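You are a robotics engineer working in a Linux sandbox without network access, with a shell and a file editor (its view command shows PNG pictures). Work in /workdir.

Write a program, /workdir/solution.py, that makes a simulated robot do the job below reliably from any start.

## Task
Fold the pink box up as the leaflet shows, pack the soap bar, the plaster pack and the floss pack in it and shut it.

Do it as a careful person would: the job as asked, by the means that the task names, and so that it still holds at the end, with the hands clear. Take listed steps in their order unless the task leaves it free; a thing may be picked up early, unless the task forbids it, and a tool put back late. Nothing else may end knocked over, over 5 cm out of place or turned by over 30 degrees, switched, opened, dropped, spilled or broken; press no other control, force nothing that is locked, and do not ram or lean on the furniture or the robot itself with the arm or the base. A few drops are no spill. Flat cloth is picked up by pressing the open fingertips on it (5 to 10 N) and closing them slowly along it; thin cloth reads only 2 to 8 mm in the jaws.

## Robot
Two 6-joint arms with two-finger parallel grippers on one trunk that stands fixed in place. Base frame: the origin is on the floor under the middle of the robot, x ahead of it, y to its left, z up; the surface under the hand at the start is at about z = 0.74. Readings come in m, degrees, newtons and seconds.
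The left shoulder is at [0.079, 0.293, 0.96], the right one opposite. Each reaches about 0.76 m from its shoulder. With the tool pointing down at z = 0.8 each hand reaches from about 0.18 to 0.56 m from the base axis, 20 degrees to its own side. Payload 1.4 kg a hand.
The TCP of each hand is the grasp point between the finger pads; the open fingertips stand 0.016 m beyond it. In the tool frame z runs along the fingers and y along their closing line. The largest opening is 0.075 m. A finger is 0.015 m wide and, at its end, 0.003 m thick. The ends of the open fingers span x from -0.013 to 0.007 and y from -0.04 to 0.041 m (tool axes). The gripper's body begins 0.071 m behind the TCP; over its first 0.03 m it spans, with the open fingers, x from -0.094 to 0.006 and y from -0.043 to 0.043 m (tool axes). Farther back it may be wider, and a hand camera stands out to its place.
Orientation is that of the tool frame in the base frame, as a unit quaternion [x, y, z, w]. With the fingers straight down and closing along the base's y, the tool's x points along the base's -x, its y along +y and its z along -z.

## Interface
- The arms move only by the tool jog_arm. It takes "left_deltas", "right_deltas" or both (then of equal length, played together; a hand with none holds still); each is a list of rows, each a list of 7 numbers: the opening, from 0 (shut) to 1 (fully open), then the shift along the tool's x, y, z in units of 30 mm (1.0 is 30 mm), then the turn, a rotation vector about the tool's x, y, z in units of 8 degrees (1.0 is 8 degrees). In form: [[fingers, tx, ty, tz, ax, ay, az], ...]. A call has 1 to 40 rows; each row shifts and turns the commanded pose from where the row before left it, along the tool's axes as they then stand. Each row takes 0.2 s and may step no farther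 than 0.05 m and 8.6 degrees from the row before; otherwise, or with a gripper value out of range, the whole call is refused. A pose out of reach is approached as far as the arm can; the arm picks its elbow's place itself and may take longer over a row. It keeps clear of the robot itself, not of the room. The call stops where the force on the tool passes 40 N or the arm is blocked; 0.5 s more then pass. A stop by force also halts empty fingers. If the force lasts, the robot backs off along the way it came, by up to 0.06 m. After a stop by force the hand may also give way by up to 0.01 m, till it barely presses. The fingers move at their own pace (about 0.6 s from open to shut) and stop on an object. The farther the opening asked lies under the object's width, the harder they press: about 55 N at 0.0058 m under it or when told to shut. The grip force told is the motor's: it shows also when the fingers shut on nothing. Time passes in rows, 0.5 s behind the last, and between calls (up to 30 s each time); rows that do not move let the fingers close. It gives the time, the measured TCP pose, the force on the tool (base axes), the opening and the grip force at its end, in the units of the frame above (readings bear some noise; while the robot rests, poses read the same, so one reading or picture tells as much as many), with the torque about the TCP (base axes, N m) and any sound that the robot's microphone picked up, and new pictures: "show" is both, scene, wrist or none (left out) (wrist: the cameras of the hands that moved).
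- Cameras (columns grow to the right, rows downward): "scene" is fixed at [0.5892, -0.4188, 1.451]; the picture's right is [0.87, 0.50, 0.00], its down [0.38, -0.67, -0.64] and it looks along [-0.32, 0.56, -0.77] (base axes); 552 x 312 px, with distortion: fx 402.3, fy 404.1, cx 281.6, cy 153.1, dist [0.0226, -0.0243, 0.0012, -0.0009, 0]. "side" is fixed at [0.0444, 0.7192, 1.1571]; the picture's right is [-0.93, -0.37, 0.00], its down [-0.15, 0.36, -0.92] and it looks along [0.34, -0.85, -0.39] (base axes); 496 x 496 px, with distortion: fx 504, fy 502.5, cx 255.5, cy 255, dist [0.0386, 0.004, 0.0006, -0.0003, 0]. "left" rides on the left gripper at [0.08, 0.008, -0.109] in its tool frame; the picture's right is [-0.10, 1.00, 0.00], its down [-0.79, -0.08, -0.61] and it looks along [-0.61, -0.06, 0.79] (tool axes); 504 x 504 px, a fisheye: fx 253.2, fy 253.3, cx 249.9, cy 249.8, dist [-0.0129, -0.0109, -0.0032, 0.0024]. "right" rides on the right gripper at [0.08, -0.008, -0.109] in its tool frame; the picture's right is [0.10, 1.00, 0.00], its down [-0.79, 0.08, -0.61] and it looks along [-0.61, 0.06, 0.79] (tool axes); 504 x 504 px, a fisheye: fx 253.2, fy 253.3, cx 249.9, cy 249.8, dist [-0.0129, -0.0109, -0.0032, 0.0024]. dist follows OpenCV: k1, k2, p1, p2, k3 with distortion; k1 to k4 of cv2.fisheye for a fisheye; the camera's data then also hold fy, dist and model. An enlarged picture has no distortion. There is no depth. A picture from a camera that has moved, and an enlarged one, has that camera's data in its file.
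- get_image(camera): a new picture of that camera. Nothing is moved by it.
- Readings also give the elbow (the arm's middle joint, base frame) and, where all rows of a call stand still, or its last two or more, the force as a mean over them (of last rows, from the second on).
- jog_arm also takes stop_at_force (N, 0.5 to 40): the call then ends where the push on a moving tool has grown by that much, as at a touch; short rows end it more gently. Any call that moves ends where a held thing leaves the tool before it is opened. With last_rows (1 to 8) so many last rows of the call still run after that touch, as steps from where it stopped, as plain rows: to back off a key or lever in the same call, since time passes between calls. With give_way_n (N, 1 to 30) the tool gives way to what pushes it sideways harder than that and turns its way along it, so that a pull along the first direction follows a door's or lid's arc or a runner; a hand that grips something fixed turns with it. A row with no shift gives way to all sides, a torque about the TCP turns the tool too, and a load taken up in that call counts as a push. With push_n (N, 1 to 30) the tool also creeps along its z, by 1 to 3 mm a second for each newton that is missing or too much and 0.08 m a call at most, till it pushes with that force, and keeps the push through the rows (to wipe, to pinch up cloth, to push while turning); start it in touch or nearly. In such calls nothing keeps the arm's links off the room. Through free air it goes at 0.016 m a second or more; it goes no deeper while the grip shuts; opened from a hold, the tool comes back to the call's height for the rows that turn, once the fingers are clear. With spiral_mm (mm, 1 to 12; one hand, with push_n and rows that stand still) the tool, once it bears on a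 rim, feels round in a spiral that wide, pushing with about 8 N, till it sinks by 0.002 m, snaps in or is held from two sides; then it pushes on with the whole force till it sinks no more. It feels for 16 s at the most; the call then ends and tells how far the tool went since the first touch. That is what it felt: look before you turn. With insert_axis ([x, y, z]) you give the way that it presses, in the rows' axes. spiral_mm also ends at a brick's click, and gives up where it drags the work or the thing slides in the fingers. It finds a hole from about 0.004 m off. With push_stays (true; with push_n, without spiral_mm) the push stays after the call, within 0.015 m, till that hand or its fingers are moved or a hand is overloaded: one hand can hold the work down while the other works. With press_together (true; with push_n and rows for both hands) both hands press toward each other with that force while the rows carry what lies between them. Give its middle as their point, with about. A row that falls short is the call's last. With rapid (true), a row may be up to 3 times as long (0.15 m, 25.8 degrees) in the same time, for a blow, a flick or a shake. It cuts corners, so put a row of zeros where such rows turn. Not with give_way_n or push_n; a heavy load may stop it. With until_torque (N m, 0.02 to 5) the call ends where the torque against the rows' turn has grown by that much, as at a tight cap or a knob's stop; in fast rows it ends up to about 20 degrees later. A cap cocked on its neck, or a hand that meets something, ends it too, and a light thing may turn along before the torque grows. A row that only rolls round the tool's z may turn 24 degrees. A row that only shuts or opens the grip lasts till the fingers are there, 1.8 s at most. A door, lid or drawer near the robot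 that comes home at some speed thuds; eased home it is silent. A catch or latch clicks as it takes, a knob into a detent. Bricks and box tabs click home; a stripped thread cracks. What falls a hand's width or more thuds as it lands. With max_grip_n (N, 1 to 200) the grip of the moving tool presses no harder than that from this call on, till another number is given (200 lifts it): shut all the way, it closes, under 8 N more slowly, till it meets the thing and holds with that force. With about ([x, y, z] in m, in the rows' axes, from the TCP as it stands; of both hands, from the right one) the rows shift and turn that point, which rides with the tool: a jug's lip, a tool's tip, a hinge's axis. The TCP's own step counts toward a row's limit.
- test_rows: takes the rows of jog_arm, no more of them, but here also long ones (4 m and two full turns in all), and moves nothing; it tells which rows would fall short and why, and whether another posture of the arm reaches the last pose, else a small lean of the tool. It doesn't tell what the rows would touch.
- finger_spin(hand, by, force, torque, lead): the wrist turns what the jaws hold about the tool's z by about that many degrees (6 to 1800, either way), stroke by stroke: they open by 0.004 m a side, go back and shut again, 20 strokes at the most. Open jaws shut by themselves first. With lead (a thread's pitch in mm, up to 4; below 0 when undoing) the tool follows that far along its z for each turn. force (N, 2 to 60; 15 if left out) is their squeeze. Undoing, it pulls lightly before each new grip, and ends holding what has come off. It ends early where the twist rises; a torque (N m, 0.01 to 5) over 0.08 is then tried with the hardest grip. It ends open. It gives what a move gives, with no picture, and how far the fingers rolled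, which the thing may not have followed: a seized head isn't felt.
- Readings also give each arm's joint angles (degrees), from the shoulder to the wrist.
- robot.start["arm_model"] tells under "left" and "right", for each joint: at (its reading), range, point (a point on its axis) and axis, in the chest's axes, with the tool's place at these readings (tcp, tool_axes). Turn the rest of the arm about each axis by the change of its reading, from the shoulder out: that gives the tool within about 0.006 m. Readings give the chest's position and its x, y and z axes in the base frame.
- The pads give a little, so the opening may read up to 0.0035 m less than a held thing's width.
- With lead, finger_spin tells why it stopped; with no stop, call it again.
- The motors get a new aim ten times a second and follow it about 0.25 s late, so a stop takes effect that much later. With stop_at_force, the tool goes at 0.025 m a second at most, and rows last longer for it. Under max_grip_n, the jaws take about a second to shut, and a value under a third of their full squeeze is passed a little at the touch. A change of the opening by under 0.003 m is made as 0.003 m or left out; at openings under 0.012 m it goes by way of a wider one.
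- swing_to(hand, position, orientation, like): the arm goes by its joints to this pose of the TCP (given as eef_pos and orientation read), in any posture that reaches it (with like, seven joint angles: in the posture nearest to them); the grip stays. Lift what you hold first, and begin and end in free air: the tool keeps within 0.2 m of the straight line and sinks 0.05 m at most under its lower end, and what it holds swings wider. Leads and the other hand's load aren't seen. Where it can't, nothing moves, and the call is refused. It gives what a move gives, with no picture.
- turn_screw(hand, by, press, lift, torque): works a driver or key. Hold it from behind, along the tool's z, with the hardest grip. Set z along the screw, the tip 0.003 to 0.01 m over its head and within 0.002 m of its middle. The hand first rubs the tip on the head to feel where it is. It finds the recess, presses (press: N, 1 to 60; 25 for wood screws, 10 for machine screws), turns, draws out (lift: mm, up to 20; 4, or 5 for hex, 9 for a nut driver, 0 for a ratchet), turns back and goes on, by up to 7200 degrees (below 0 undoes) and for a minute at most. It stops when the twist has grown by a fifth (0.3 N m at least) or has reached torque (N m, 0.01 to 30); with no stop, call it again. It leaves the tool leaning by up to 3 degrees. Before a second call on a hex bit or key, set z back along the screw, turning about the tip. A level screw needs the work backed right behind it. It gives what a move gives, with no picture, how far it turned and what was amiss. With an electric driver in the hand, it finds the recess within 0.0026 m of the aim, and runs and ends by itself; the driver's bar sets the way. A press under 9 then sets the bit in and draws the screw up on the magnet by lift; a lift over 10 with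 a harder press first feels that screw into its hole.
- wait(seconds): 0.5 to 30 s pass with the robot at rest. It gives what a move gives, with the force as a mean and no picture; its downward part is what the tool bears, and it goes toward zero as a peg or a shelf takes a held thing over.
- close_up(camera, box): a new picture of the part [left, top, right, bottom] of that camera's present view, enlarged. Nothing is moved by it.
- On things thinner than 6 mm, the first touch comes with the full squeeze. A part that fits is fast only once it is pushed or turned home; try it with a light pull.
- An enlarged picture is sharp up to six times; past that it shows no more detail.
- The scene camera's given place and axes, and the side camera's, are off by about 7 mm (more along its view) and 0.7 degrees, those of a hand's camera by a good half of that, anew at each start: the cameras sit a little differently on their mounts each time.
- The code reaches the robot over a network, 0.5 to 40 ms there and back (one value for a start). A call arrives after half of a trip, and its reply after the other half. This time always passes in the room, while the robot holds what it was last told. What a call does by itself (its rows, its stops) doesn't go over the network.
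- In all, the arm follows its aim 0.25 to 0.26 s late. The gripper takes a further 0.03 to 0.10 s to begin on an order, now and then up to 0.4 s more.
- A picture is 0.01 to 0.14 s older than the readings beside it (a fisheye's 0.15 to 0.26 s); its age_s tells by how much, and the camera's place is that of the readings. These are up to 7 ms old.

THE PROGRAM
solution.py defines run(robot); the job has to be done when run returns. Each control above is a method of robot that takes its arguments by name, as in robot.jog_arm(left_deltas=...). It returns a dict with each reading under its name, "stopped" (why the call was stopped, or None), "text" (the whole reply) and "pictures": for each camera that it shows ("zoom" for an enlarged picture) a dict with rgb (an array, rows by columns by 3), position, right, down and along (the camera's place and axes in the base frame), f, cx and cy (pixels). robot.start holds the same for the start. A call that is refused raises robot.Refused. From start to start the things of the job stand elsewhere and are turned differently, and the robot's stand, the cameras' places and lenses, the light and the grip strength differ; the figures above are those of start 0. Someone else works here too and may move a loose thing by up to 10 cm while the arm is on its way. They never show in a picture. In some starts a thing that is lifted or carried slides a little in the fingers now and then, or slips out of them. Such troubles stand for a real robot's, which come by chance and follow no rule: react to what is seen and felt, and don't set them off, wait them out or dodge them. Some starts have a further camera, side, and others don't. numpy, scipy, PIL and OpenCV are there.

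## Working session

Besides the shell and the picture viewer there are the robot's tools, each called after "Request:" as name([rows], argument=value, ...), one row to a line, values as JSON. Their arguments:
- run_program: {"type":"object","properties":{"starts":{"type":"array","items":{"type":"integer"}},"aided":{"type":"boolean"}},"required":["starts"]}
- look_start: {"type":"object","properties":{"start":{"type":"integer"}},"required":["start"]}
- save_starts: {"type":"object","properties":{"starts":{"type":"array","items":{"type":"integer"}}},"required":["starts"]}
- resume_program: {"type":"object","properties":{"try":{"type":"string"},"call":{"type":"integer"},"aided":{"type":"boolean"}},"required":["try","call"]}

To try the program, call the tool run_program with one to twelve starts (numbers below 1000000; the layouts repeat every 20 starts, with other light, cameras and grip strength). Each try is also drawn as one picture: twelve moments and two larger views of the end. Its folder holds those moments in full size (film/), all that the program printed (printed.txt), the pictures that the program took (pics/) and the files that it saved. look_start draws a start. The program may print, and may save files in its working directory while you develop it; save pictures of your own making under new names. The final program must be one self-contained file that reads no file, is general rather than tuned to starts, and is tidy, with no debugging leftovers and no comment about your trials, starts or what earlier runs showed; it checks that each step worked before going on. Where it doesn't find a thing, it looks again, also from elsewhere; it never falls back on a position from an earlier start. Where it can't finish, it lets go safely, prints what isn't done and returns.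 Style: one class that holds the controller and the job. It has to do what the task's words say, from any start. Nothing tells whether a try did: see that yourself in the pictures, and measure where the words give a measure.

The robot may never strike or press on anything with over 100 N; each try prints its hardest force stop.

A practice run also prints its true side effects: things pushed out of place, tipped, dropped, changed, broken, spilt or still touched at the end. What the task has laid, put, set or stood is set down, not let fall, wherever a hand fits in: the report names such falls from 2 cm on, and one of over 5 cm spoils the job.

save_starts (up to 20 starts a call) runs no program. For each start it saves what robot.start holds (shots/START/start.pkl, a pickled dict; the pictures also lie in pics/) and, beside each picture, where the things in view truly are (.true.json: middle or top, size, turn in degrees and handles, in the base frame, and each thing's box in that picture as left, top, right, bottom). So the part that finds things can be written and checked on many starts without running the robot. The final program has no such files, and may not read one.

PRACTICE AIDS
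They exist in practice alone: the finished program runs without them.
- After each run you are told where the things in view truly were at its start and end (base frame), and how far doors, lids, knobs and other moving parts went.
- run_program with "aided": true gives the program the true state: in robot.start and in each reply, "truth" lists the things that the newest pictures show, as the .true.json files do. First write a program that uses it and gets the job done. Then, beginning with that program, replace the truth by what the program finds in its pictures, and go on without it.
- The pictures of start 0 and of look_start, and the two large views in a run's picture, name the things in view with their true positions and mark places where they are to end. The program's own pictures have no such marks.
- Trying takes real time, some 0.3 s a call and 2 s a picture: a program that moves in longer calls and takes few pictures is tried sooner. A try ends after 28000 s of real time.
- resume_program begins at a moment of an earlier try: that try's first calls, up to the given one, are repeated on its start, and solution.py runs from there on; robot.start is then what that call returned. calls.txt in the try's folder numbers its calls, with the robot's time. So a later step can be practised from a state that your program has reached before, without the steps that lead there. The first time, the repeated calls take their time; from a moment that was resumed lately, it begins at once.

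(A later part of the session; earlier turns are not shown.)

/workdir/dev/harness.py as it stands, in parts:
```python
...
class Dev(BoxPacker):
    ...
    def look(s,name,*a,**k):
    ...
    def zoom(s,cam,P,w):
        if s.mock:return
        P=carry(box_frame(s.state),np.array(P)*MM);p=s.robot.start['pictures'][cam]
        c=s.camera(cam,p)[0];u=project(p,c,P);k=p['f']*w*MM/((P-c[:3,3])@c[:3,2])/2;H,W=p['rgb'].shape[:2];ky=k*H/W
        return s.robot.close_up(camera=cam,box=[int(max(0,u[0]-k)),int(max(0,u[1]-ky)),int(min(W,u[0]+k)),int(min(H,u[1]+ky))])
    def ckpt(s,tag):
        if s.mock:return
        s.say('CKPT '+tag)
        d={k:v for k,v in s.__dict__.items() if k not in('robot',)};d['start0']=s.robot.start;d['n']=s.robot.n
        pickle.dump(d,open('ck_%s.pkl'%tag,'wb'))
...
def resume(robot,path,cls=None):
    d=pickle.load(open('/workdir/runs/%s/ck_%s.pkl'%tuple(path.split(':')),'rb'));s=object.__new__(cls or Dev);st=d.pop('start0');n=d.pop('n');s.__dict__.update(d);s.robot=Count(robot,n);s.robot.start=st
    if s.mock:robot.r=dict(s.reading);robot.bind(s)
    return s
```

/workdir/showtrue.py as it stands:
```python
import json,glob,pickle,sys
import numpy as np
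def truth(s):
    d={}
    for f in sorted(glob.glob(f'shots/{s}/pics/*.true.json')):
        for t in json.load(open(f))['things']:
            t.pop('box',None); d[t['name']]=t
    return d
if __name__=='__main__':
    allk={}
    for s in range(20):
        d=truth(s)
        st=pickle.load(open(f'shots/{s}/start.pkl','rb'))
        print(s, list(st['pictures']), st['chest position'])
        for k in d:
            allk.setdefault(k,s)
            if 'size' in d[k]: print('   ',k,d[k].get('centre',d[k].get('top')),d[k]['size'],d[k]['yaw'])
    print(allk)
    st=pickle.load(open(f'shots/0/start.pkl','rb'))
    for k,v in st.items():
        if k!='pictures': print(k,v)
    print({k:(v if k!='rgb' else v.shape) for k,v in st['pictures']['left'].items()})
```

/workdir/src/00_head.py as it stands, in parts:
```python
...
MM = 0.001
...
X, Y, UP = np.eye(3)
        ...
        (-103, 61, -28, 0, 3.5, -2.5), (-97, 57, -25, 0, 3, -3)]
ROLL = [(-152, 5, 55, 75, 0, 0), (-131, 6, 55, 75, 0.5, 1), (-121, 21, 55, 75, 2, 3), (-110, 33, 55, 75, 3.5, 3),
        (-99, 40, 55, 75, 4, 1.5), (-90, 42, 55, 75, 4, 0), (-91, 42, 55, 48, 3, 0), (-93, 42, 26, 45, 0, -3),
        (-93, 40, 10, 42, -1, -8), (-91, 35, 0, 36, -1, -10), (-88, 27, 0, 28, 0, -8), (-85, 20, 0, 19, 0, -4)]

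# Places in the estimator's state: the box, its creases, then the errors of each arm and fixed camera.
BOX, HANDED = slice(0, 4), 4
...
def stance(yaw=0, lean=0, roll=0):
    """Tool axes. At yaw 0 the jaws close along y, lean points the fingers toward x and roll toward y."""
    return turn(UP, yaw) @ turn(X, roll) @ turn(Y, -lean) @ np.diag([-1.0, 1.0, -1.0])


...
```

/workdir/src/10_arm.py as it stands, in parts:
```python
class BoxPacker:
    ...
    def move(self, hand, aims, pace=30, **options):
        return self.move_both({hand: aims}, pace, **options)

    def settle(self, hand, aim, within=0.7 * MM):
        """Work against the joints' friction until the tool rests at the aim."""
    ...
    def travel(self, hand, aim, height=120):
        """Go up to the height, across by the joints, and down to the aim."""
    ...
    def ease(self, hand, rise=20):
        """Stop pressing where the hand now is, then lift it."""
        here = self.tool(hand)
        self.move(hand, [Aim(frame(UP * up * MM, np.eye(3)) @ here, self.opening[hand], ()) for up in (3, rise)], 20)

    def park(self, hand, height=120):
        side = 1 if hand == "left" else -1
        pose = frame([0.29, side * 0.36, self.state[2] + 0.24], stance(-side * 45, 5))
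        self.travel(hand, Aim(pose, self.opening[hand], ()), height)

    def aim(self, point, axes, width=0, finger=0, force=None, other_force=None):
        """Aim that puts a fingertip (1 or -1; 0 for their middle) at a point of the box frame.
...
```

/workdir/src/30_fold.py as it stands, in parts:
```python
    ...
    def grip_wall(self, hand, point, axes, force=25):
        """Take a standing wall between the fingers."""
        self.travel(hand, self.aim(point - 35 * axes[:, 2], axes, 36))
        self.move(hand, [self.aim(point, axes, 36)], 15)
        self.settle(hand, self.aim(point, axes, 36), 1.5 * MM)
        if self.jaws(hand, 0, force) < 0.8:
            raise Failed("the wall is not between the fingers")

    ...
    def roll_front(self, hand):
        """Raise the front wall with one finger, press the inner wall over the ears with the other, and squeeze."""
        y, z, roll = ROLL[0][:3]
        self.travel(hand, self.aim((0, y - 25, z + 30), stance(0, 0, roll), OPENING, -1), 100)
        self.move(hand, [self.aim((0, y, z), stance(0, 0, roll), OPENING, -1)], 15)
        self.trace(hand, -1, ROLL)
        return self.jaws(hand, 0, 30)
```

```bash
cd /workdir && cat src/30_fold.py; cat dev/harness.py dev/a1.py dev/a2.py dev/tail.py mk.sh last.sh
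```

```text
    # ---------------------------------------------------------------- folding

    def calibrate(self):
        """Show the blank to each hand's camera from the postures in which the hand will work."""
        views = [((20, 30, 105), 40, 15), ((0, 60, 55), 90, 25), ((-50, -20, 55), 90, 20), ((60, 0, 55), 80, 30), ((0, 40, 65), 0, 10)]
        for end in (1, -1):
            self.park(self.hand_at(end))
        for end in (1, -1):
            hand = self.hand_at(end)
            for number, ((x, y, z), yaw, lean) in enumerate(views):
                aim = self.aim((x, end * y, z), stance(-end * yaw, lean), OPENING)
                self.travel(hand, aim._replace(pose=self.leaning(hand, aim.pose)), 60)
                self.look(hand, fingertips=number < 3)
            self.park(hand)

    def press_on(self, hand, x, y, axes, force=25):
        """Hold the card down on the table with the shut fingers."""
        self.travel(hand, self.aim((x, y, 18), axes))
        self.move(hand, [self.aim((x, y, 3), axes), self.aim((x, y, 3), axes, force=-force * UP)], 10)

    def pinch_lift(self, hand, name, edge, yaw, width, least_lean):
        """Pinch a lying panel's edge against a fingertip pressed on the card, and roll the hand to lift it."""
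        outward = crease_of(name)[1]
        outer = round(outward @ turn(UP, yaw) @ Y)
        outside = edge + 4 * outward
        inside = outside - width * outward + 3 * UP
        for lean in range(least_lean, 35, 5):
            if self.within_reach(hand, [self.aim(inside, stance(yaw, lean, outer * roll), width, -outer) for roll in (-3, 34)]):
                break
        level = stance(yaw, lean, -outer * 2.8)
        self.travel(hand, self.aim(outside + 14 * UP, level, width, outer))
        self.look(hand)
        poised = self.aim(outside + 7 * UP, level, width, outer)
        self.move(hand, [poised])
        self.settle(hand, poised)
        self.move(hand, [self.aim(outside, level, width, outer, -3 * UP), self.aim(inside, level, width, -outer, -22 * UP, -6 * UP)], 6)
        width = self.jaws(hand, 2, 17)
        inside = np.r_[self.fingertip(hand, -outer)[:2], 3]
        rolled = [self.aim(inside, stance(yaw, lean, outer * roll), width, -outer, -26 * UP, 4 * UP) for roll in (10, 18, 26, 34)]
        self.move(hand, [aim._replace(width=2) for aim in rolled], 10)
        self.wait(1)
        self.move(hand, [self.aim(inside + 2 * UP, stance(yaw, lean, outer * 34), width, -outer)._replace(width=2)])
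        self.jaws(hand, width + 4)
        self.ease(hand, 40)

    def folded(self, name, point):
        """Where a point of the flat blank now is in the box frame."""
        return carry(np.linalg.inv(box_frame(self.state)) @ panel_poses(self.state)[0][name], np.multiply(point, MM)) / MM

    def start_fold(self, hand, names, edge, yaw, width=62, least_lean=0):
        """Pinch up the lying panels, of which the last bears the edge, until the edge stays off the table."""
        outer = round(crease_of(names[-1])[1] @ turn(UP, yaw) @ Y)
        for _ in range(5):
            self.pinch_lift(hand, names[-1], edge, yaw, width, least_lean)
            for name in names:
                self.expect(name, self.angle(name) + 8 / len(names), 10 / len(names))
            self.unsettle(3, 1)
            self.travel(hand, self.aim(edge + 45 * UP, stance(yaw, 25), OPENING, outer), 50)
            self.look(hand)
            if self.folded(names[-1], edge)[2] > 11:
                return
        raise Failed(f"the {names[-1]} does not come off the table")

    def overfold(self, hand, name, edge, yaw, top=148, lean=28):
        """Push a started panel over past upright with the pad of the outer finger, so that its crease sets."""
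        point, outward = crease_of(name)
        length = (edge - point) @ outward
        hinge = edge - length * outward
        outer, axes = round(outward @ turn(UP, yaw) @ Y), stance(yaw, lean)

        def pad(angle, clear=0.0, push=0.0):
            c, s = polar(angle)
            if angle <= 90:
                out, height = 1.5 + length * c, max(length * s - 10, 3)
            else:
                out, height = (length - 10) * c + 1.5 * s, 1.5 + (length - 10) * s - 1.5 * c
            preload = np.clip((70 - angle) / 30, 0, 1)
            force = push * (c * UP - s * outward - preload * (c * outward + s * UP))
            return self.aim(hinge + (out + clear) * outward + height * UP, axes, OPENING, outer, force)

        self.travel(hand, pad(self.angle(name), 9))
        self.look(hand)
        self.move(hand, [pad(angle, 0, 4) for angle in np.r_[np.arange(self.angle(name), top - 5, 15), top]], 6)
        self.wait(4)
        self.move(hand, [pad(angle) for angle in np.linspace(top, 85, 4)] + [pad(85, 18)], 8)
        self.expect(name, 0.65 * (min(top, 132) - 10), 8)

    def raise_side(self, side):
        """Fold the far (1) or the near (-1) side up."""
        name = SIDE[side] + " side"
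        end = -1
        pusher, holder = self.hand_at(end), self.hand_at(-end)
        edge = np.array([side * 135.4, end * 55, 0])
        self.start_fold(pusher, [name], edge, -end * 90)
        self.press_on(holder, side * 15, -end * 52, stance(end * 90, 33))
        self.overfold(pusher, name, edge, -end * 90)
        self.ease(holder)
        self.unsettle(2, 1)
        self.look(pusher)
        self.park(holder)
        if self.angle(name) < 65:
            raise Failed(f"the {name} does not stay up")
        return pusher

    def on_side(self, side, along, height):
        """The point of a side wall's plane at this height."""
        c, s = polar(self.angle(SIDE[side] + " side"))
        return np.array([side * (86.5 + (height - 1.5) * c / s), along, height])

    def grip_wall(self, hand, point, axes, force=25):
        """Take a standing wall between the fingers."""
        self.travel(hand, self.aim(point - 35 * axes[:, 2], axes, 36))
        self.move(hand, [self.aim(point, axes, 36)], 15)
        self.settle(hand, self.aim(point, axes, 36), 1.5 * MM)
        if self.jaws(hand, 0, force) < 0.8:
            raise Failed("the wall is not between the fingers")

    def grip_side(self, hand, side, end, along, lean):
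        point, axes = self.on_side(side, end * along, 24), stance(-end * 90, lean, -end * side * (88 - self.angle(SIDE[side] + " side")))
        self.grip_wall(hand, point, axes)
        return point, axes

    def let_go(self, hand, width=36, back=45):
        """Open the fingers and draw them back along their length."""
        self.jaws(hand, width)
        self.move(hand, [Aim(self.tool(hand) @ frame(-back * MM * UP, np.eye(3)), width, ())], 20)

    def slide_box(self, hand, point, axes, place):
        """Slide the box, which the hand holds at the point, to a place (x, y, yaw)."""
        start, path = self.state[[0, 1, 3]], []
        change = np.subtract(place, start)
        change[2] = (change[2] + np.pi) % (2 * np.pi) - np.pi
        for share in np.linspace(0, 1, 7):
            self.state[[0, 1, 3]] = start + share * change
            path.append(self.aim(point + 2 * UP, axes))
        self.move(hand, path + [self.aim(point, axes)], 12)
        self.unsettle(4, 2)

    def fold_sides(self):
        first = 1 if self.state[0] < 0.36 else -1
        hand = self.raise_side(first)
        end = 1 if hand == self.hand_at(1) else -1
        handed = np.sign(self.state[HANDED])
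        place = max(0.35, self.state[0] - 0.09), -0.03 if handed > 0 else 0.07, 0 if handed > 0 else np.pi
        self.slide_box(hand, *self.grip_side(hand, first, end, 20, 10), place)
        self.let_go(hand)
        self.look(hand)
        self.raise_side(-first)

    def fold_ear(self, side, end):
        """Sweep an ear inward past square with the shut fingers, while the other hand holds its wall."""
        name = f"{SIDE[side]} {END[end]} ear"
        sweeper, holder = self.hand_at(end), self.hand_at(-end)
        hinge, axes = self.on_side(side, end * 78.3, 27), stance(-end * 90, 33)

        def tip(angle, clear, push=0.0):
            c, s = polar(angle)
            along, ahead = np.array([-side * s, end * c, 0]), np.array([-side * c, -end * s, 0])
            return self.aim(hinge + 38 * along - clear * ahead, axes, force=push * ahead)

        self.travel(sweeper, tip(self.angle(name), 22), 80)
        self.grip_side(holder, side, -end, 52, 34)
        self.move(sweeper, [tip(angle, 6, 1.5) for angle in np.r_[np.arange(self.angle(name), 145, 20), 152]], 8)
        self.wait(3)
        self.move(sweeper, [tip(135, 8), tip(110, 12)], 10)
        self.ease(sweeper, 55)
        self.let_go(holder)
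        self.expect(name, 85, 10)
        self.unsettle(2, 1)
        self.look(sweeper)

    def fold_ears(self):
        for side in (1, -1):
            for end in (1, -1):
                self.fold_ear(side, end)

    def trace(self, hand, finger, path):
        """Lead a fingertip through a table of places in the box's middle plane."""
        rows = [[np.interp(place, range(len(path)), column) for column in np.transpose(path)] for place in np.arange(0, len(path) - 0.9, 0.5)]
        self.follow(hand, [self.aim((0, y, z), stance(0, 0, roll), width, finger, ahead * Y + up * UP) for y, z, roll, width, ahead, up in rows])

    def hook_inner_wall(self, hand):
        """Get under the inner wall's edge and push it over, leaning on the edge so that the front wall stays low."""
        edge = self.folded("inner wall", (0, -184.2, 0))[1]
        scoop = stance(0, 0, 40)
        start = self.aim((0, edge - 10, 5), scoop)
        self.travel(hand, start, 70)
        self.settle(hand, start)
        self.move(hand, [self.aim((0, edge - 8, 2), scoop, force=-UP), self.aim((0, edge + 11, 3), scoop, force=Y)], 6)
        self.trace(hand, 1, HOOK)
        self.wait(2)
        self.move(hand, [self.aim((0, y, z), stance(0, 0, -15)) for y, z in ((-125, 66), (-155, 70), (-165, 100))], 10)

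    def roll_front(self, hand):
        """Raise the front wall with one finger, press the inner wall over the ears with the other, and squeeze."""
        y, z, roll = ROLL[0][:3]
        self.travel(hand, self.aim((0, y - 25, z + 30), stance(0, 0, roll), OPENING, -1), 100)
        self.move(hand, [self.aim((0, y, z), stance(0, 0, roll), OPENING, -1)], 15)
        self.trace(hand, -1, ROLL)
        return self.jaws(hand, 0, 30)

import pickle, time, inspect
np.set_printoptions(precision=1, suppress=True, linewidth=190)
SHORT={'far side':'FS','near side':'NS','far front ear':'ff','near front ear':'nf','far back ear':'fb','near back ear':'nb','front wall':'FW','wall top':'WT','inner wall':'IW','back wall':'BW','lid':'LID','far wing':'fw','near wing':'nw','flap':'FL'}
def truth_name(k,handed):
    f,n=('right','left') if handed>0 else ('left','right')
    return k.replace('far',f).replace('near ',n+' ').replace('wing','lid wing').replace('flap','lid flap')
class Dev(BoxPacker):
    verbose=1;cheat=False
    def truth(s,r=None):
        d=s.__dict__.setdefault('known',{})
        d.update({t['name'].replace('pink box ',''):t for t in (r or s.reading).get('truth',[])});return d
    def true_shape(s):
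        t=s.truth();b=t.get('pink box');sh=s.state[:SHAPE].copy()
        if b is None or s.mock:return sh
        sh[:2]=b['centre'][:2];sh[3]=np.radians(b['yaw'])
        for k in SHORT:
            n=truth_name(k,sh[HANDED])
            if n in t:sh[FOLD[k]]=np.radians(t[n]['now'])
        return sh
    @property
    def mock(s): return type(s.robot.r).__name__=='Mock'
    def say(s,tag,*hands):
        if s.mock:return
        t=s.truth();b=t.get('pink box');o='%5.1f #%d %s:'%(s.reading['time'],s.robot.n,tag)
        for h in hands:o+=' %s%s w%.1f F%s'%(h[0].upper(),s.fingertip(h),s.width(h),np.round(s.reading[h+'_force']).astype(int))
        if b:
            sh=s.true_shape();o+=' box(%.0f %.0f %.1f t%.0f)'%(sh[0]*1000,sh[1]*1000,b['yaw'],b['tilt'])
            o+=' '+' '.join('%s%.0f'%(SHORT[k],np.degrees(sh[FOLD[k]])) for k in SHORT if abs(sh[FOLD[k]])>0.015)
        ex=[l for l in s.reading['text'].split('\n') if not l.startswith(('left_','right_','chest','time','stops so','left joints','right joints','truth'))]
        print(o,*[e[:200] for e in ex])
    def box_from_truth(s):
        t=s.truth(s.robot.start)['pink box'];s.state[:5]=t['centre'][0],t['centre'][1],0.74,np.radians(t['yaw']),np.sign(np.cos(np.radians(t['yaw'])))
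    def caller(s):
        own={n for n in dir(Dev) if n in Dev.__dict__}|{'move','move_both','jog','travel','settle','ease','follow','trace'}
        for f in inspect.stack(0)[2:]:
            if f.function not in own and not f.function.startswith('<'):return f.function
    def jog(s,steps,**k):
        if s.mock:s.robot.r.tag=s.caller()
        r=super().jog(steps,**k)
        if s.verbose>1 or not r or 'sound' in s.reading['text']:s.say(s.caller(),*steps)
        return r
    def look(s,name,*a,**k):
        if s.mock:return
        s.before={k:(v.copy() if hasattr(v,'copy') else v) for k,v in s.__dict__.items() if k in('state','covariance','joints','slack')}
        t0=s.tool(name) if name in HANDS else None
        p=super().look(name,*a,**k)
        sh=s.true_shape();d=s.state[:SHAPE]-sh;d[3]=(d[3]+np.pi)%(2*np.pi)-np.pi
        pickle.dump(dict(s.before,name=name,picture=p,true=sh,after=s.state.copy(),reading={k:v for k,v in s.reading.items() if k not in('pictures','text')},model=s.model,chest=s.chest,mount=s.mount),open('look_%03d.pkl'%s.robot.n,'wb'))
        if s.verbose:print('   look #%d %s %s: err%s %.1f'%(s.robot.n,name,s.caller(),d[:3]*1000,np.degrees(d[3])),*['%s%+.0f'%(SHORT[k],np.degrees(d[FOLD[k]])) for k in SHORT if abs(d[FOLD[k]])>0.025],'' if t0 is None else 'hand%s'%((s.tool(name)-t0)[:3,3]*1000))
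        if s.cheat:
            for k in SHORT:s.state[FOLD[k]]=sh[FOLD[k]]
        return p
    def zoom(s,cam,P,w):
        if s.mock:return
        P=carry(box_frame(s.state),np.array(P)*MM);p=s.robot.start['pictures'][cam]
        c=s.camera(cam,p)[0];u=project(p,c,P);k=p['f']*w*MM/((P-c[:3,3])@c[:3,2])/2;H,W=p['rgb'].shape[:2];ky=k*H/W
        return s.robot.close_up(camera=cam,box=[int(max(0,u[0]-k)),int(max(0,u[1]-ky)),int(min(W,u[0]+k)),int(min(H,u[1]+ky))])
    def ckpt(s,tag):
        if s.mock:return
        s.say('CKPT '+tag)
        d={k:v for k,v in s.__dict__.items() if k not in('robot',)};d['start0']=s.robot.start;d['n']=s.robot.n
        pickle.dump(d,open('ck_%s.pkl'%tag,'wb'))
class Count:
    def __init__(s,r,n=0): s.r=r;s.n=n;s.start=r.start;s.Refused=r.Refused
    def __getattr__(s,k):
        def f(**kw):
            s.n+=1;return getattr(s.r,k)(**kw)
        return f
def fresh(robot,cls=None):
    s=(cls or Dev)(Count(robot))
    if s.mock:robot.bind(s)
    return s
def resume(robot,path,cls=None):
    d=pickle.load(open('/workdir/runs/%s/ck_%s.pkl'%tuple(path.split(':')),'rb'));s=object.__new__(cls or Dev);st=d.pop('start0');n=d.pop('n');s.__dict__.update(d);s.robot=Count(robot,n);s.robot.start=st
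    if s.mock:robot.r=dict(s.reading);robot.bind(s)
    return s
def run(robot):
    s=fresh(robot);s.box_from_truth();s.cheat=True
    s.calibrate();s.ckpt('cal');s.verbose=2
    s.raise_side(1 if s.state[0]<.36 else -1);s.ckpt('side1')
def run(robot):
    s=resume(robot,'023_start5:hooked');s.verbose=2
    s.roll_front('right');s.zoom('right',(0,-80,20),200);s.ckpt('squeezed');s.let_go('right',30,60);s.ease('left');s.park('left');s.look('right');s.ckpt('front')


_run=run
def run(robot):
    try: _run(robot)
    except Failed as e: print('FAILED',e)
    finally:
        if type(robot).__name__!='Mock': print(' '*2600)
#!/bin/bash
cd /workdir
if [ -n "$1" ]; then cat src/*.py dev/harness.py "$@" dev/tail.py > solution.py; else cat src/*.py > solution.py; fi
python3 -c "import solution"
#!/bin/bash
cd /workdir; for d in $(ls -d runs/* | tail -${1:-1}); do echo $d; grep -v '^ *$' $d/printed.txt | cut -c1-230; done; date
```

```bash
cd /workdir
python3 - <<'E'
import re
p='src/00_head.py';s=open(p).read()
a=s.index('ROLL = [');b=s.index('# Places in the estimator')
s=s[:a]+'''ROLL = [(-152, 5, 55, 75, 0, 0), (-131, 6, 55, 75, 0.5, 1), (-121, 21, 55, 75, 2, 3), (-110, 33, 55, 75, 3.5, 3),
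        (-97, 40, 55, 75, 4, 1.5), (-85, 42, 55, 75, 6, 0), (-85, 42, 55, 48, 6, 0), (-85, 42, 26, 45, 5, -3),
        (-85, 40, 10, 42, 4, -7), (-85, 35, 0, 36, 3, -7), (-85, 27, 0, 28, 2, -5), (-85, 20, 0, 19, 1, -3)]

'''+s[b:]
open(p,'w').write(s)
p='src/30_fold.py';s=open(p).read()
s=s.replace('''    def let_go(self''','''    def hold_upright(self, hand, side, along, axes, force=15):
        """Grip a side so that it stands square, and press the box onto the table by it."""
        point = np.array([side * 86.5, along, 20])
        self.grip_wall(hand, point, axes, 40, 52)
        self.move(hand, [self.aim(point, axes, force=-force * UP)], 8)

    def let_go(self''')
s=s.replace('''    def grip_wall(self, hand, point, axes, force=25):
        """Take a standing wall between the fingers."""
        self.travel(hand, self.aim(point - 35 * axes[:, 2], axes, 36))
        self.move(hand, [self.aim(point, axes, 36)], 15)
        self.settle(hand, self.aim(point, axes, 36), 1.5 * MM)''','''    def grip_wall(self, hand, point, axes, force=25, width=36):
        """Take a standing wall between the fingers."""
        self.travel(hand, self.aim(point - 40 * axes[:, 2], axes, width))
        self.move(hand, [self.aim(point, axes, width)], 15)
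        self.settle(hand, self.aim(point, axes, width), 1.5 * MM)''')
open(p,'w').write(s)
E
cat > dev/a2.py <<'E'
def run(robot):
    s=resume(robot,'023_start5:hooked');s.verbose=2
    s.ease('left');s.hold_upright('left',1,35,stance(-90,30,-2));s.ckpt('held')
    s.roll_front('right');s.zoom('right',(0,-80,20),200);s.ckpt('squeezed');s.let_go('right',30,60);s.let_go('left');s.park('left');s.look('right');s.ckpt('front')
E
./mk.sh dev/a2.py && cat mock.py | head -70 && python3 mock.py 5
```

```text
import pickle,sys,json,glob,numpy as np
from scipy.spatial.transform import Rotation as Rot
from scipy.spatial import ConvexHull
from showtrue import truth
def prism(levels): return np.array([(x,y,z) for z,xs,ys in levels for x in xs for y in ys],float)
def parts(w,sg=1):
    h=w/2;P={}
    for s in(-1,1):
        def lv(z,x0,t,i=0): return (z,(x0,7),(s*(h+i),s*(h+t)))
        P['tip%d'%s]=prism([lv(16,-3,2.5),lv(-18,-33,8)]);P['mid%d'%s]=prism([lv(-18,-33,8),lv(-42,-62,19)]);P['root%d'%s]=prism([lv(-42,-62,19),lv(-54,-94,24),lv(-68,-94,24)])
    P['body']=prism([(z,(-94,6),(-43,43)) for z in(-62,-86)])
    P['motor']=np.array([(-44+31*np.cos(a),31*np.sin(a),z) for a in np.arange(8)*np.pi/4+np.pi/8 for z in(-86,-190)])
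    P['stalk']=prism([(z,(-15,80),(sg*8-5,sg*8+5)) for z in(-114,-125)])
    P['cam']=prism([(z,(73,104),(sg*8-13,sg*8+13)) for z in(-103,-135)])
    return P
_c={}
def solid(P):
    H=ConvexHull(P);E={tuple(sorted((s[i],s[(i+1)%3]))) for s in H.simplices for i in range(3)}
    pts=np.concatenate([np.linspace(P[a],P[b],max(2,int(np.linalg.norm(P[a]-P[b])/8))) for a,b in E])
    return pts,np.unique(H.equations.round(4),axis=0)
def hand(w,sg):
    k=(round(w),sg)
    if k not in _c:_c[k]={n:solid(P) for n,P in parts(round(w),sg).items()}
    return _c[k]
def sd(eq,p): return (p@eq[:,:3].T+eq[:,3]).max(1).min()
class Mock:
    class Refused(Exception): pass
    def __init__(s,n,check=True):
        s.start=pickle.load(open(f'/workdir/shots/{n}/start.pkl','rb'));s.T=truth(n);s.start['truth']=list(s.T.values());s.r=dict(s.start);s.t=0;s.tag='';s.check=check;s.worst={};s.trace=[]
    def bind(s,job): s.job=job;s.P={h:job.command[h] for h in('left','right')};s.q={h:job.read_joints(h) for h in s.P};s.w={h:job.opening[h] for h in s.P}
    def note(s,k,d,lim):
        k=(s.tag,k[0]),k[1]
        if d<lim and d<s.worst.get(k[0],(99,))[0]:s.worst[k[0]]=(d,k[1],s.t)
    def collide(s,moved):
        import solution as S
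        G={}
        for h in s.P:
            T=s.job.true_tool(h,s.q[h]).copy();T[:3,3]*=1000;_,pt,ax=s.job.forward(h,s.q[h]);pt=pt*1000
            balls=[(pt[4]+28*ax[4],42),(pt[3],45)]+[(p,35) for p in np.linspace(pt[2],pt[3],7)]
            G[h]=(T,np.linalg.inv(T),hand(s.w[h],1 if h=='left' else -1),balls)
        W={h:{n:S.carry(G[h][0],v[0]) for n,v in G[h][2].items()} for h in G}
        for a,b in(('left','right'),('right','left')):
            allp=S.carry(G[a][1],np.concatenate(list(W[b].values())))
            for n,(p,eq) in G[a][2].items():
                s.note(('hands',a+n),sd(eq,allp),12)
                for c,r in G[b][3]:s.note(('hands',a+n+'-arm'),np.linalg.norm(W[a][n]-c,axis=1).min()-r,12)
            for c,r in G[a][3]:
                for c2,r2 in G[b][3]:s.note(('hands','arms'),np.linalg.norm(c-c2)-r-r2,12)
        poses,_=S.panel_poses(s.job.state)
        for h in moved:
            for n,p in W[h].items():
                s.note(('plate',h+n),np.maximum.reduce([p[:,0]-170,np.abs(p[:,1])-450,800-p[:,2],p[:,2]-853]).min(),8)
                if not n.startswith('tip'):s.note(('table',h+n),p[:,2].min()-740,8)
                for k,t in s.T.items():
                    if 'size' in t and not k.startswith('pink box') and 'centre' in t:
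                        l=np.abs((p-np.array(t['centre'])*1000)@S.turn(S.UP,t['yaw']))-np.array(t['size'])*500
                        s.note((k,h+n),l.max(1).min(),3)
            for k,T in poses.items():
                if k not in _c:
                    o=S.outline(k);g=np.stack(np.meshgrid(*[np.linspace(o[:,i].min(),o[:,i].max(),14) for i in(0,1)],[0]),-1).reshape(-1,3);_c[k]=g[S.on_panel(k,g,1e-4)]
                p=S.carry(G[h][1],S.carry(T,_c[k])*1000)
                for n,(_,eq) in G[h][2].items():
                    if not n.startswith('tip'):s.note((k,h+n),sd(eq,p)-1.5,2)
    def report(s):
        for (tag,k),(d,n,t) in s.worst.items():print('  near: t=%.0f %s: %s / %s %.0f'%(t,tag,k,n,d))
    def jog_arm(s,left_deltas=None,right_deltas=None,**k):
        import solution as S
        r=dict(s.r);r['pictures']={};D={h:v for h,v in(('left',left_deltas),('right',right_deltas)) if v}
        for i in range(len(next(iter(D.values())))):
            for h in D:
start 5
  near: t=0 run: table / leftmid1 -22
  near: t=0 run: plate / leftcam 8
  near: t=0 run: near back ear / leftbody -11
  near: t=0 run: back wall / leftmid-1 -8
  near: t=0 run: lid / leftmid1 -2
  near: t=1 run: base / leftmid-1 -0
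  near: t=19 roll_front: inner wall / rightmid-1 -8
  near: t=28 roll_front: hands / leftroot-1 9
  near: t=32 jaws: far front ear / rightmid-1 2
  mock time 40
```

Request:
resume_program(try="023_start5", call=186, aided=true)

```text
start 5: the program ran to its end; ended at 407 s after 39 calls; force stops 0; side effects: none; picture: runs/025_start5/film.png
truly, at the start (base frame, m): pink box middle [0.329, -0.015, 0.741], turned 7.0 degrees; soap bar middle [0.549, 0.208, 0.75], turned 98.0 degrees; pink box inside top [0.329, -0.014, 0.743], turned 7.0 degrees; plaster pack middle [0.529, 0.059, 0.749], turned -75.0 degrees; floss pack middle [0.548, -0.097, 0.749], turned -102.0 degrees; pink box front wall middle [0.342, -0.121, 0.741], turned to -0.0 degrees (shut 90.0, open 0.0); pink box wall top middle [0.345, -0.149, 0.741], turned to -0.0 degrees (shut 90.0, open 0.0); pink box inner wall middle [0.349, -0.176, 0.741], turned to 0.0 degrees (shut 90.0, open 0.0); pink box left front ear middle [0.232, -0.136, 0.741], turned to -0.0 degrees (shut 90.0, open 0.0); pink box left side middle [0.219, -0.029, 0.741], turned to 0.0 degrees (shut 90.0, open 0.0); pink box right front ear middle [0.452, -0.109, 0.741], turned to -0.0 degrees (shut 90.0, open 0.0); pink box right side middle [0.439, -0.002, 0.741], turned to 0.0 degrees (shut 90.0, open 0.0); pink box back wall middle [0.316, 0.09, 0.741], turned to -0.0 degrees (shut 90.0, open 0.0); pink box lid middle [0.304, 0.19, 0.741], turned to 0.0 degrees (shut 90.0, open 0.0); pink box left back ear middle [0.206, 0.076, 0.741], turned to 0.0 degrees (shut 90.0, open 0.0); pink box left lid wing middle [0.203, 0.181, 0.741], turned to 0.0 degrees (shut 90.0, open 0.0)
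truly, at the end (base frame, m): pink box middle [0.355, -0.022, 0.742], turned -2.0 degrees; soap bar middle [0.549, 0.208, 0.75], turned 98.0 degrees; pink box inside top [0.356, -0.021, 0.743], turned -2.0 degrees; plaster pack middle [0.529, 0.059, 0.749], turned -75.0 degrees; floss pack middle [0.548, -0.097, 0.749], turned -102.0 degrees; pink box inner wall middle [0.352, -0.127, 0.807], turned to 62.1 degrees (shut 90.0, open 0.0); pink box wall top middle [0.352, -0.136, 0.783], turned to 4.8 degrees (shut 90.0, open 0.0); pink box right front ear middle [0.42, -0.102, 0.774], turned to 90.8 degrees (shut 90.0, open 0.0); pink box front wall middle [0.353, -0.119, 0.761], turned to 51.5 degrees (shut 90.0, open 0.0); pink box left front ear middle [0.291, -0.1, 0.771], turned to 87.7 degrees (shut 90.0, open 0.0); pink box right side middle [0.45, -0.025, 0.765], turned to 71.7 degrees (shut 90.0, open 0.0); pink box left side middle [0.265, -0.019, 0.766], turned to 79.5 degrees (shut 90.0, open 0.0); pink box right back ear middle [0.426, 0.057, 0.773], turned to 83.4 degrees (shut 90.0, open 0.0); pink box left back ear middle [0.294, 0.058, 0.771], turned to 89.3 degrees (shut 90.0, open 0.0); pink box back wall middle [0.359, 0.084, 0.742], turned to -0.0 degrees (shut 90.0, open 0.0); pink box lid flap middle [0.365, 0.281, 0.742], turned to 0.0 degrees (shut 90.0, open 0.0)
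truly, parts that move: pink box front wall turns from 90 (shut) to 0 (open) degrees: -0 at the start, -0 to 91.1 on the way, 51.5 at the end; pink box wall top turns from 90 (shut) to 0 (open) degrees: -0 at the start, -0 to 12.2 on the way, 4.8 at the end; pink box inner wall turns from 90 (shut) to 0 (open) degrees: 0 at the start, 0 to 114 on the way, 62.1 at the end; pink box left front ear turns from 90 (shut) to 0 (open) degrees: -0 at the start, -0 to 96.5 on the way, 87.7 at the end; pink box left side turns from 90 (shut) to 0 (open) degrees: 0 at the start, 0 to 82.7 on the way, 79.5 at the end; pink box right front ear turns from 90 (shut) to 0 (open) degrees: -0 at the start, -0 to 105.5 on the way, 90.8 at the end; pink box right side turns from 90 (shut) to 0 (open) degrees: 0 at the start, 0 to 91.4 on the way, 71.7 at the end; pink box back wall turns from 90 (shut) to 0 (open) degrees: -0 at the start, -0 to 1.3 on the way, -0 at the end
```

```bash
cd /workdir && ./last.sh
```

```text
runs/025_start5
356.4 #187 run: L[-10.6  39.4  13.4] w0.0 F[ 1  1 -1] box(368 -33 -1.0 t0) FS72 NS80 ff91 nf96 fb83 nb89 FW14 WT5 IW56
360.6 #188 grip_wall: L[87.9 54.4 57.3] w52.2 F[1 0 1] box(368 -33 -1.0 t0) FS72 NS80 ff91 nf96 fb83 nb89 FW14 WT5 IW56
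361.8 #189 grip_wall: L[84.3 34.7 22.1] w52.2 F[-1  0  0] box(368 -33 -1.0 t0) FS72 NS80 ff91 nf96 fb83 nb89 FW14 WT5 IW56
362.5 #190 grip_wall: L[86.7 34.5 19.8] w52.2 F[1 0 0] box(368 -33 -1.0 t0) FS72 NS80 ff91 nf96 fb83 nb89 FW14 WT5 IW56
365.6 #191 jaws: L[86.3 33.6 19. ] w2.2 F[ 1 -1  0] box(368 -33 -2.0 t0) FS88 NS79 ff90 nf96 fb83 nb89 FW13 WT5 IW56
368.3 #192 hold_upright: L[83.8 35.  14.4] w2.2 F[ 1  0 15] box(368 -33 -2.0 t0) FS88 NS79 ff90 nf96 fb83 nb89 FW13 WT5 IW56
368.3 #192 CKPT held: box(368 -33 -2.0 t0) FS88 NS79 ff90 nf96 fb83 nb89 FW13 WT5 IW56
371.3 #193 roll_front: R[   0.6 -155.8   68.3] w75.1 F[-2  0  0] box(368 -33 -2.0 t0) FS88 NS79 ff90 nf96 fb83 nb89 FW13 WT5 IW56
372.5 #194 roll_front: R[   2.6 -133.4   37.8] w75.1 F[-1 -1  0] box(368 -33 -2.0 t0) FS88 NS79 ff90 nf96 fb83 nb89 FW13 WT5 IW56
373.2 #195 roll_front: R[   2.7 -133.1   38. ] w75.1 F[ 0 -1  0] box(368 -33 -2.0 t0) FS88 NS79 ff90 nf96 fb83 nb89 FW13 WT5 IW56
374.4 #196 roll_front: R[  -1.9 -118.7   36. ] w75.1 F[ 1 -1  0] box(368 -33 -2.0 t0) FS88 NS79 ff90 nf96 fb83 nb89 FW13 WT5 IW56
375.3 #197 roll_front: R[  -1.5 -107.    38.9] w75.1 F[ 1  0 -1] box(368 -33 -2.0 t0) FS88 NS79 ff90 nf96 fb83 nb89 FW13 WT5 IW56
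376.5 #198 roll_front: R[  -0.1 -103.3   46.8] w75.1 F[ 2 -2 -2] box(368 -33 -2.0 t0) FS88 NS79 ff90 nf96 fb83 nb89 FW21 WT5 IW56
377.7 #199 roll_front: R[ -0.  -99.3  53.2] w75.1 F[ 0 -2 -2] box(368 -33 -2.0 t0) FS88 NS79 ff90 nf96 fb83 nb89 FW28 WT5 IW56
378.7 #200 roll_front: R[  0.2 -94.9  58.4] w75.1 F[ 2 -3 -3] box(368 -32 -2.0 t2) FS90 NS79 ff90 nf96 fb83 nb89 FW33 WT5 IW56
379.6 #201 roll_front: R[  0.2 -89.3  63.5] w75.1 F[ 1 -3 -2] box(368 -31 -2.0 t4) FS91 NS79 ff90 nf96 fb83 nb89 FW39 WT5 IW56 BW1
380.6 #202 roll_front: R[ -0.5 -81.9  64.9] w75.1 F[ 0 -3 -1] box(368 -31 -3.0 t3) FS90 NS79 ff90 nf96 fb83 nb89 FW50 WT5 IW56 BW1
381.5 #203 roll_front: R[ -0.8 -74.3  69.8] w75.1 F[ 1 -4 -2] box(368 -31 -3.0 t2) FS90 NS79 ff90 nf96 fb83 nb89 FW64 WT5 IW56
382.5 #204 roll_front: R[ -1.3 -67.2  71.2] w75.1 F[-1 -3 -1] box(368 -31 -3.0 t1) FS89 NS79 ff90 nf96 fb83 nb89 FW75 WT5 IW56
383.4 #205 roll_front: R[ -1.6 -61.5  72.3] w75.1 F[ 0 -4  0] box(368 -31 -3.0 t1) FS88 NS79 ff90 nf96 fb83 nb89 FW85 WT5 IW56
384.4 #206 roll_front: R[ -1.  -61.7  74.8] w61.8 F[ 0 -2  0] box(367 -30 -3.0 t0) FS87 NS79 ff91 nf96 fb83 nb89 FW90 WT5 IW56
385.5 #207 roll_front: R[  0.  -65.7  70.6] w48.1 F[ 0 -1  2] box(367 -29 -3.0 t0) FS87 NS79 ff91 nf96 fb83 nb89 FW90 WT5 IW56
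386.7 #208 roll_front: R[  0.4 -60.9  66.3] w47.7 F[-2 -2  6] box(367 -29 -3.0 t0) FS87 NS79 ff91 nf96 fb83 nb89 FW90 WT5 IW56
387.7 #209 roll_front: R[  1.4 -58.5  60.4] w44.4 F[-1 -4 12] box(367 -29 -3.0 t0) FS87 NS79 ff91 nf96 fb83 nb89 FW90 WT5 IW61
388.6 #210 roll_front: R[  1.5 -57.7  57.1] w44.4 F[-3 -4 13] box(367 -29 -3.0 t0) FS87 NS79 ff91 nf96 fb83 nb89 FW90 WT7 IW68
390.1 #211 roll_front: R[  1.4 -57.7  53.3] w41.4 F[-2 -3 18] box(367 -29 -3.0 t0) FS87 NS79 ff92 nf96 fb83 nb89 FW91 WT8 IW77
390.8 #212 roll_front: R[  1.3 -58.7  51. ] w38.1 F[-1 -2 21] box(367 -29 -3.0 t0) FS87 NS79 ff92 nf96 fb83 nb89 FW91 WT10 IW82
392.1 #213 roll_front: R[  1.5 -59.8  49.5] w34.8 F[-2 -1 20] box(367 -29 -3.0 t0) FS87 NS80 ff103 nf96 fb83 nb89 FW91 WT10 IW87
392.8 #214 roll_front: R[  1.7 -61.1  49.5] w32.6 F[-1 -3 22] box(367 -29 -3.0 t0) FS87 NS80 ff104 nf96 fb83 nb89 FW91 WT8 IW90
394.1 #215 roll_front: R[  1.5 -63.3  48.6] w28.1 F[-1 -2 23] box(367 -29 -3.0 t0) FS87 NS81 ff106 nf96 fb83 nb89 FW91 WT7 IW94
395.3 #216 roll_front: R[  1.8 -66.4  48.5] w23.7 F[-1 -1 24] box(367 -29 -3.0 t0) FS87 NS82 ff97 nf94 fb83 nb89 FW91 WT8 IW97
396.5 #217 roll_front: R[  1.9 -70.3  48. ] w19.2 F[ 0 -1 24] box(367 -29 -3.0 t0) FS87 NS82 ff91 nf91 fb83 nb89 FW90 WT10 IW103
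398.3 #218 jaws: R[  1.2 -71.7  47.5] w12.6 F[-3 -3 25] box(367 -29 -3.0 t0) FS87 NS83 ff91 nf90 fb83 nb89 FW90 WT8 IW114
398.3 #219 CKPT squeezed: box(367 -29 -3.0 t0) FS87 NS83 ff91 nf90 fb83 nb89 FW90 WT8 IW114
399.2 #220 jaws: R[  1.1 -71.   48.1] w29.2 F[ 0 -1 24] box(367 -29 -3.0 t0) FS87 NS83 ff91 nf88 fb83 nb89 FW82 WT12 IW98
401.0 #221 let_go: R[ -0.6 -76.9 106.7] w29.6 F[ 0  0 -1] box(367 -29 -3.0 t0) FS87 NS80 ff91 nf88 fb83 nb89 FW52 WT5 IW62
401.9 #222 jaws: L[78.4 43.2 -0.1] w36.3 F[ 3 -1  9] box(364 -28 -3.0 t0) FS72 NS80 ff91 nf88 fb83 nb89 FW52 WT5 IW62
403.5 #223 let_go: L[79.5 63.5 36.4] w36.3 F[ 0  0 -1] box(355 -22 -2.0 t0) FS72 NS80 ff91 nf88 fb83 nb89 FW52 WT5 IW62
407.1 #224 park: L[-77.1 388.5 222.7] w36.3 F[0 0 1] box(355 -22 -2.0 t0) FS72 NS80 ff91 nf88 fb83 nb89 FW52 WT5 IW62
   look #225 right run: err[ 4.  -8.2  0. ] 1.4 nf+9 nb-7 FW-38 IW-6 hand[ 7.  -1.5 -1. ]
407.1 #225 CKPT front: box(355 -22 -2.0 t0) FS72 NS80 ff91 nf88 fb83 nb89 FW52 WT5 IW62
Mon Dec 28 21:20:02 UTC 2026
```

```bash
cd /workdir && ls runs/025_start5/pics | tail; ls runs/025_start5/film; tail -12 runs/025_start5/calls.txt | cut -c1-150
```

```text
230_right.json
230_right.png
265_zoom.json
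265_zoom.png
271_right.json
271_right.png
00_354s.png
01_354s.png
02_373s.png
03_373s.png
04_373s.png
05_373s.png
06_394s.png
07_394s.png
08_394s.png
09_394s.png
10_407s.png
11_407s.png
214 392.8 s jog_arm
215 394.1 s jog_arm
216 395.3 s jog_arm
217 396.5 s jog_arm
218 398.3 s jog_arm
219 398.3 s close_up
220 399.2 s jog_arm
221 401.0 s jog_arm
222 401.9 s jog_arm
223 403.5 s jog_arm
224 407.1 s jog_arm
225 407.1 s get_image
```

```bash
cd /workdir && cat mont.py; python3 mont.py 2 1 runs/025_start5/pics/265_zoom.png runs/025_start5/film/0{6,7,8}_394s.png
```

```text
import cv2,sys,numpy as np
def mont(files,out,cols=3,scale=1.0,label=True):
    ims=[]
    for f in files:
        im=cv2.imread(f) if isinstance(f,str) else f
        im=cv2.resize(im,None,fx=scale,fy=scale,interpolation=cv2.INTER_CUBIC if scale>1 else cv2.INTER_AREA)
        if label and isinstance(f,str): cv2.putText(im,f.split('/')[-1][:-4],(3,13),0,0.45,(0,255,255),1)
        ims.append(im)
    H=max(i.shape[0] for i in ims);W=max(i.shape[1] for i in ims)
    rows=(len(ims)+cols-1)//cols
    o=np.zeros((rows*H,cols*W,3),np.uint8)
    for k,i in enumerate(ims):
        r,c=divmod(k,cols);o[r*H:r*H+i.shape[0],c*W:c*W+i.shape[1]]=i
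    cv2.imwrite(out,o)
if __name__=='__main__':
    mont(sys.argv[3:],'pics/m.png',int(sys.argv[1]),float(sys.argv[2]))
```

View /workdir/pics/m.png

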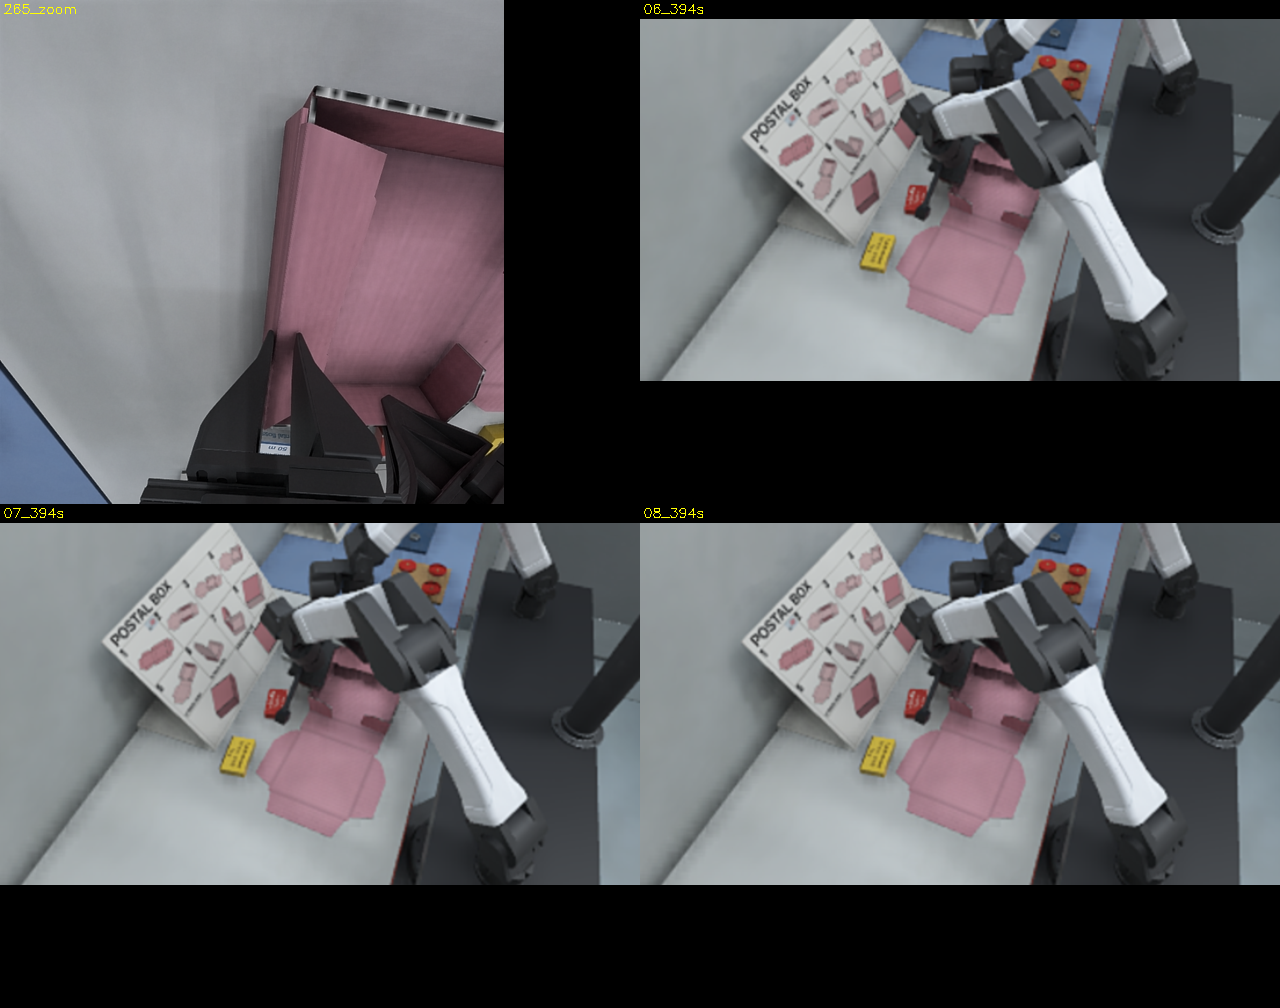

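```bash
cd /workdir && python3 - <<'E'
p='src/00_head.py';s=open(p).read()
a=s.index('ROLL = [');b=s.index('# Places in the estimator')
s=s[:a]+'''ROLL = [(-152, 5, 55, 75, 0, 0), (-128, 6, 55, 75, 0.5, 1), (-118, 18, 57, 75, 2, 3), (-107, 26, 60, 75, 4, 2),
        (-96, 29, 60, 75, 5, 0), (-85, 28, 60, 75, 7, -2), (-85, 28, 52, 62, 6, -2), (-85, 28, 31, 53, 5, -4),
        (-85, 28, 17, 45, 4, -6), (-85, 28, 2, 36, 3, -6), (-85, 22, 0, 26, 2, -6), (-85, 17, 0, 17, 1, -4)]

'''+s[b:]
open(p,'w').write(s)
E
cat > dev/a2.py <<'E'
def run(robot):
    s=resume(robot,'025_start5:held');s.verbose=2
    s.roll_front('right');s.zoom('right',(0,-80,20),200);s.ckpt('squeezed');s.let_go('right',30,60)
E
sed -i "s/o+=' %s%s w%.1f F%s'%(h\[0\].upper(),s.fingertip(h),/o+=' %s%s w%.1f F%s'%(h[0].upper(),s.fingertip(h,s.finger),/; s/verbose=1;cheat=False/verbose=1;cheat=False;finger=0/" dev/harness.py; sed -i 's/s.verbose=2/s.verbose=2;s.finger=-1/' dev/a2.py
./mk.sh dev/a2.py
```

```text
(no output)
```

Request:
resume_program(try="025_start5", call=192, aided=true)

```text
start 5: the program ran to its end; ended at 401 s after 29 calls; force stops 0; side effects: postbox inner is still touched; postbox right side is still touched; picture: runs/026_start5/film.png
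truly, at the start (base frame, m): pink box middle [0.329, -0.015, 0.741], turned 7.0 degrees; soap bar middle [0.549, 0.208, 0.75], turned 98.0 degrees; pink box inside top [0.329, -0.014, 0.743], turned 7.0 degrees; plaster pack middle [0.529, 0.059, 0.749], turned -75.0 degrees; floss pack middle [0.548, -0.097, 0.749], turned -102.0 degrees; pink box front wall middle [0.342, -0.121, 0.741], turned to -0.0 degrees (shut 90.0, open 0.0); pink box wall top middle [0.345, -0.149, 0.741], turned to -0.0 degrees (shut 90.0, open 0.0); pink box inner wall middle [0.349, -0.176, 0.741], turned to 0.0 degrees (shut 90.0, open 0.0); pink box left front ear middle [0.232, -0.136, 0.741], turned to -0.0 degrees (shut 90.0, open 0.0); pink box left side middle [0.219, -0.029, 0.741], turned to 0.0 degrees (shut 90.0, open 0.0); pink box right front ear middle [0.452, -0.109, 0.741], turned to -0.0 degrees (shut 90.0, open 0.0); pink box right side middle [0.439, -0.002, 0.741], turned to 0.0 degrees (shut 90.0, open 0.0); pink box back wall middle [0.316, 0.09, 0.741], turned to -0.0 degrees (shut 90.0, open 0.0); pink box lid middle [0.304, 0.19, 0.741], turned to 0.0 degrees (shut 90.0, open 0.0); pink box left back ear middle [0.206, 0.076, 0.741], turned to 0.0 degrees (shut 90.0, open 0.0); pink box left lid wing middle [0.203, 0.181, 0.741], turned to 0.0 degrees (shut 90.0, open 0.0)
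truly, at the end (base frame, m): pink box middle [0.366, -0.029, 0.742], turned -3.0 degrees; soap bar middle [0.549, 0.208, 0.75], turned 98.0 degrees; pink box inside top [0.366, -0.028, 0.743], turned -3.0 degrees; plaster pack middle [0.529, 0.059, 0.749], turned -75.0 degrees; floss pack middle [0.548, -0.097, 0.749], turned -102.0 degrees; pink box inner wall middle [0.361, -0.131, 0.815], turned to 37.1 degrees (shut 90.0, open 0.0); pink box right side middle [0.454, -0.034, 0.766], turned to 87.1 degrees (shut 90.0, open 0.0); pink box right back ear middle [0.431, 0.049, 0.768], turned to 83.4 degrees (shut 90.0, open 0.0); pink box wall top middle [0.361, -0.135, 0.788], turned to 2.8 degrees (shut 90.0, open 0.0); pink box front wall middle [0.362, -0.122, 0.763], turned to 62.6 degrees (shut 90.0, open 0.0); pink box right front ear middle [0.421, -0.11, 0.767], turned to 89.6 degrees (shut 90.0, open 0.0); pink box left front ear middle [0.3, -0.101, 0.771], turned to 96.1 degrees (shut 90.0, open 0.0); pink box back wall middle [0.372, 0.077, 0.742], turned to -0.4 degrees (shut 90.0, open 0.0); pink box left side middle [0.275, -0.025, 0.766], turned to 79.2 degrees (shut 90.0, open 0.0); pink box left back ear middle [0.306, 0.052, 0.771], turned to 89.3 degrees (shut 90.0, open 0.0); pink box right lid wing middle [0.477, 0.176, 0.742], turned to 0.8 degrees (shut 90.0, open 0.0)
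truly, parts that move: pink box front wall turns from 90 (shut) to 0 (open) degrees: -0 at the start, -0 to 90.1 on the way, 62.6 at the end; pink box wall top turns from 90 (shut) to 0 (open) degrees: -0 at the start, -3.1 to 4.6 on the way, 2.8 at the end; pink box inner wall turns from 90 (shut) to 0 (open) degrees: 0 at the start, 0 to 56.4 on the way, 37.1 at the end; pink box left front ear turns from 90 (shut) to 0 (open) degrees: -0 at the start, -0 to 96.5 on the way, 96.1 at the end; pink box left side turns from 90 (shut) to 0 (open) degrees: 0 at the start, 0 to 79.5 on the way, 79.2 at the end; pink box right front ear turns from 90 (shut) to 0 (open) degrees: -0 at the start, -0 to 90.6 on the way, 89.6 at the end; pink box right side turns from 90 (shut) to 0 (open) degrees: 0 at the start, 0 to 92 on the way, 87.1 at the end; pink box back wall turns from 90 (shut) to 0 (open) degrees: -0 at the start, -0.4 to 1.7 on the way, -0.4 at the end
```

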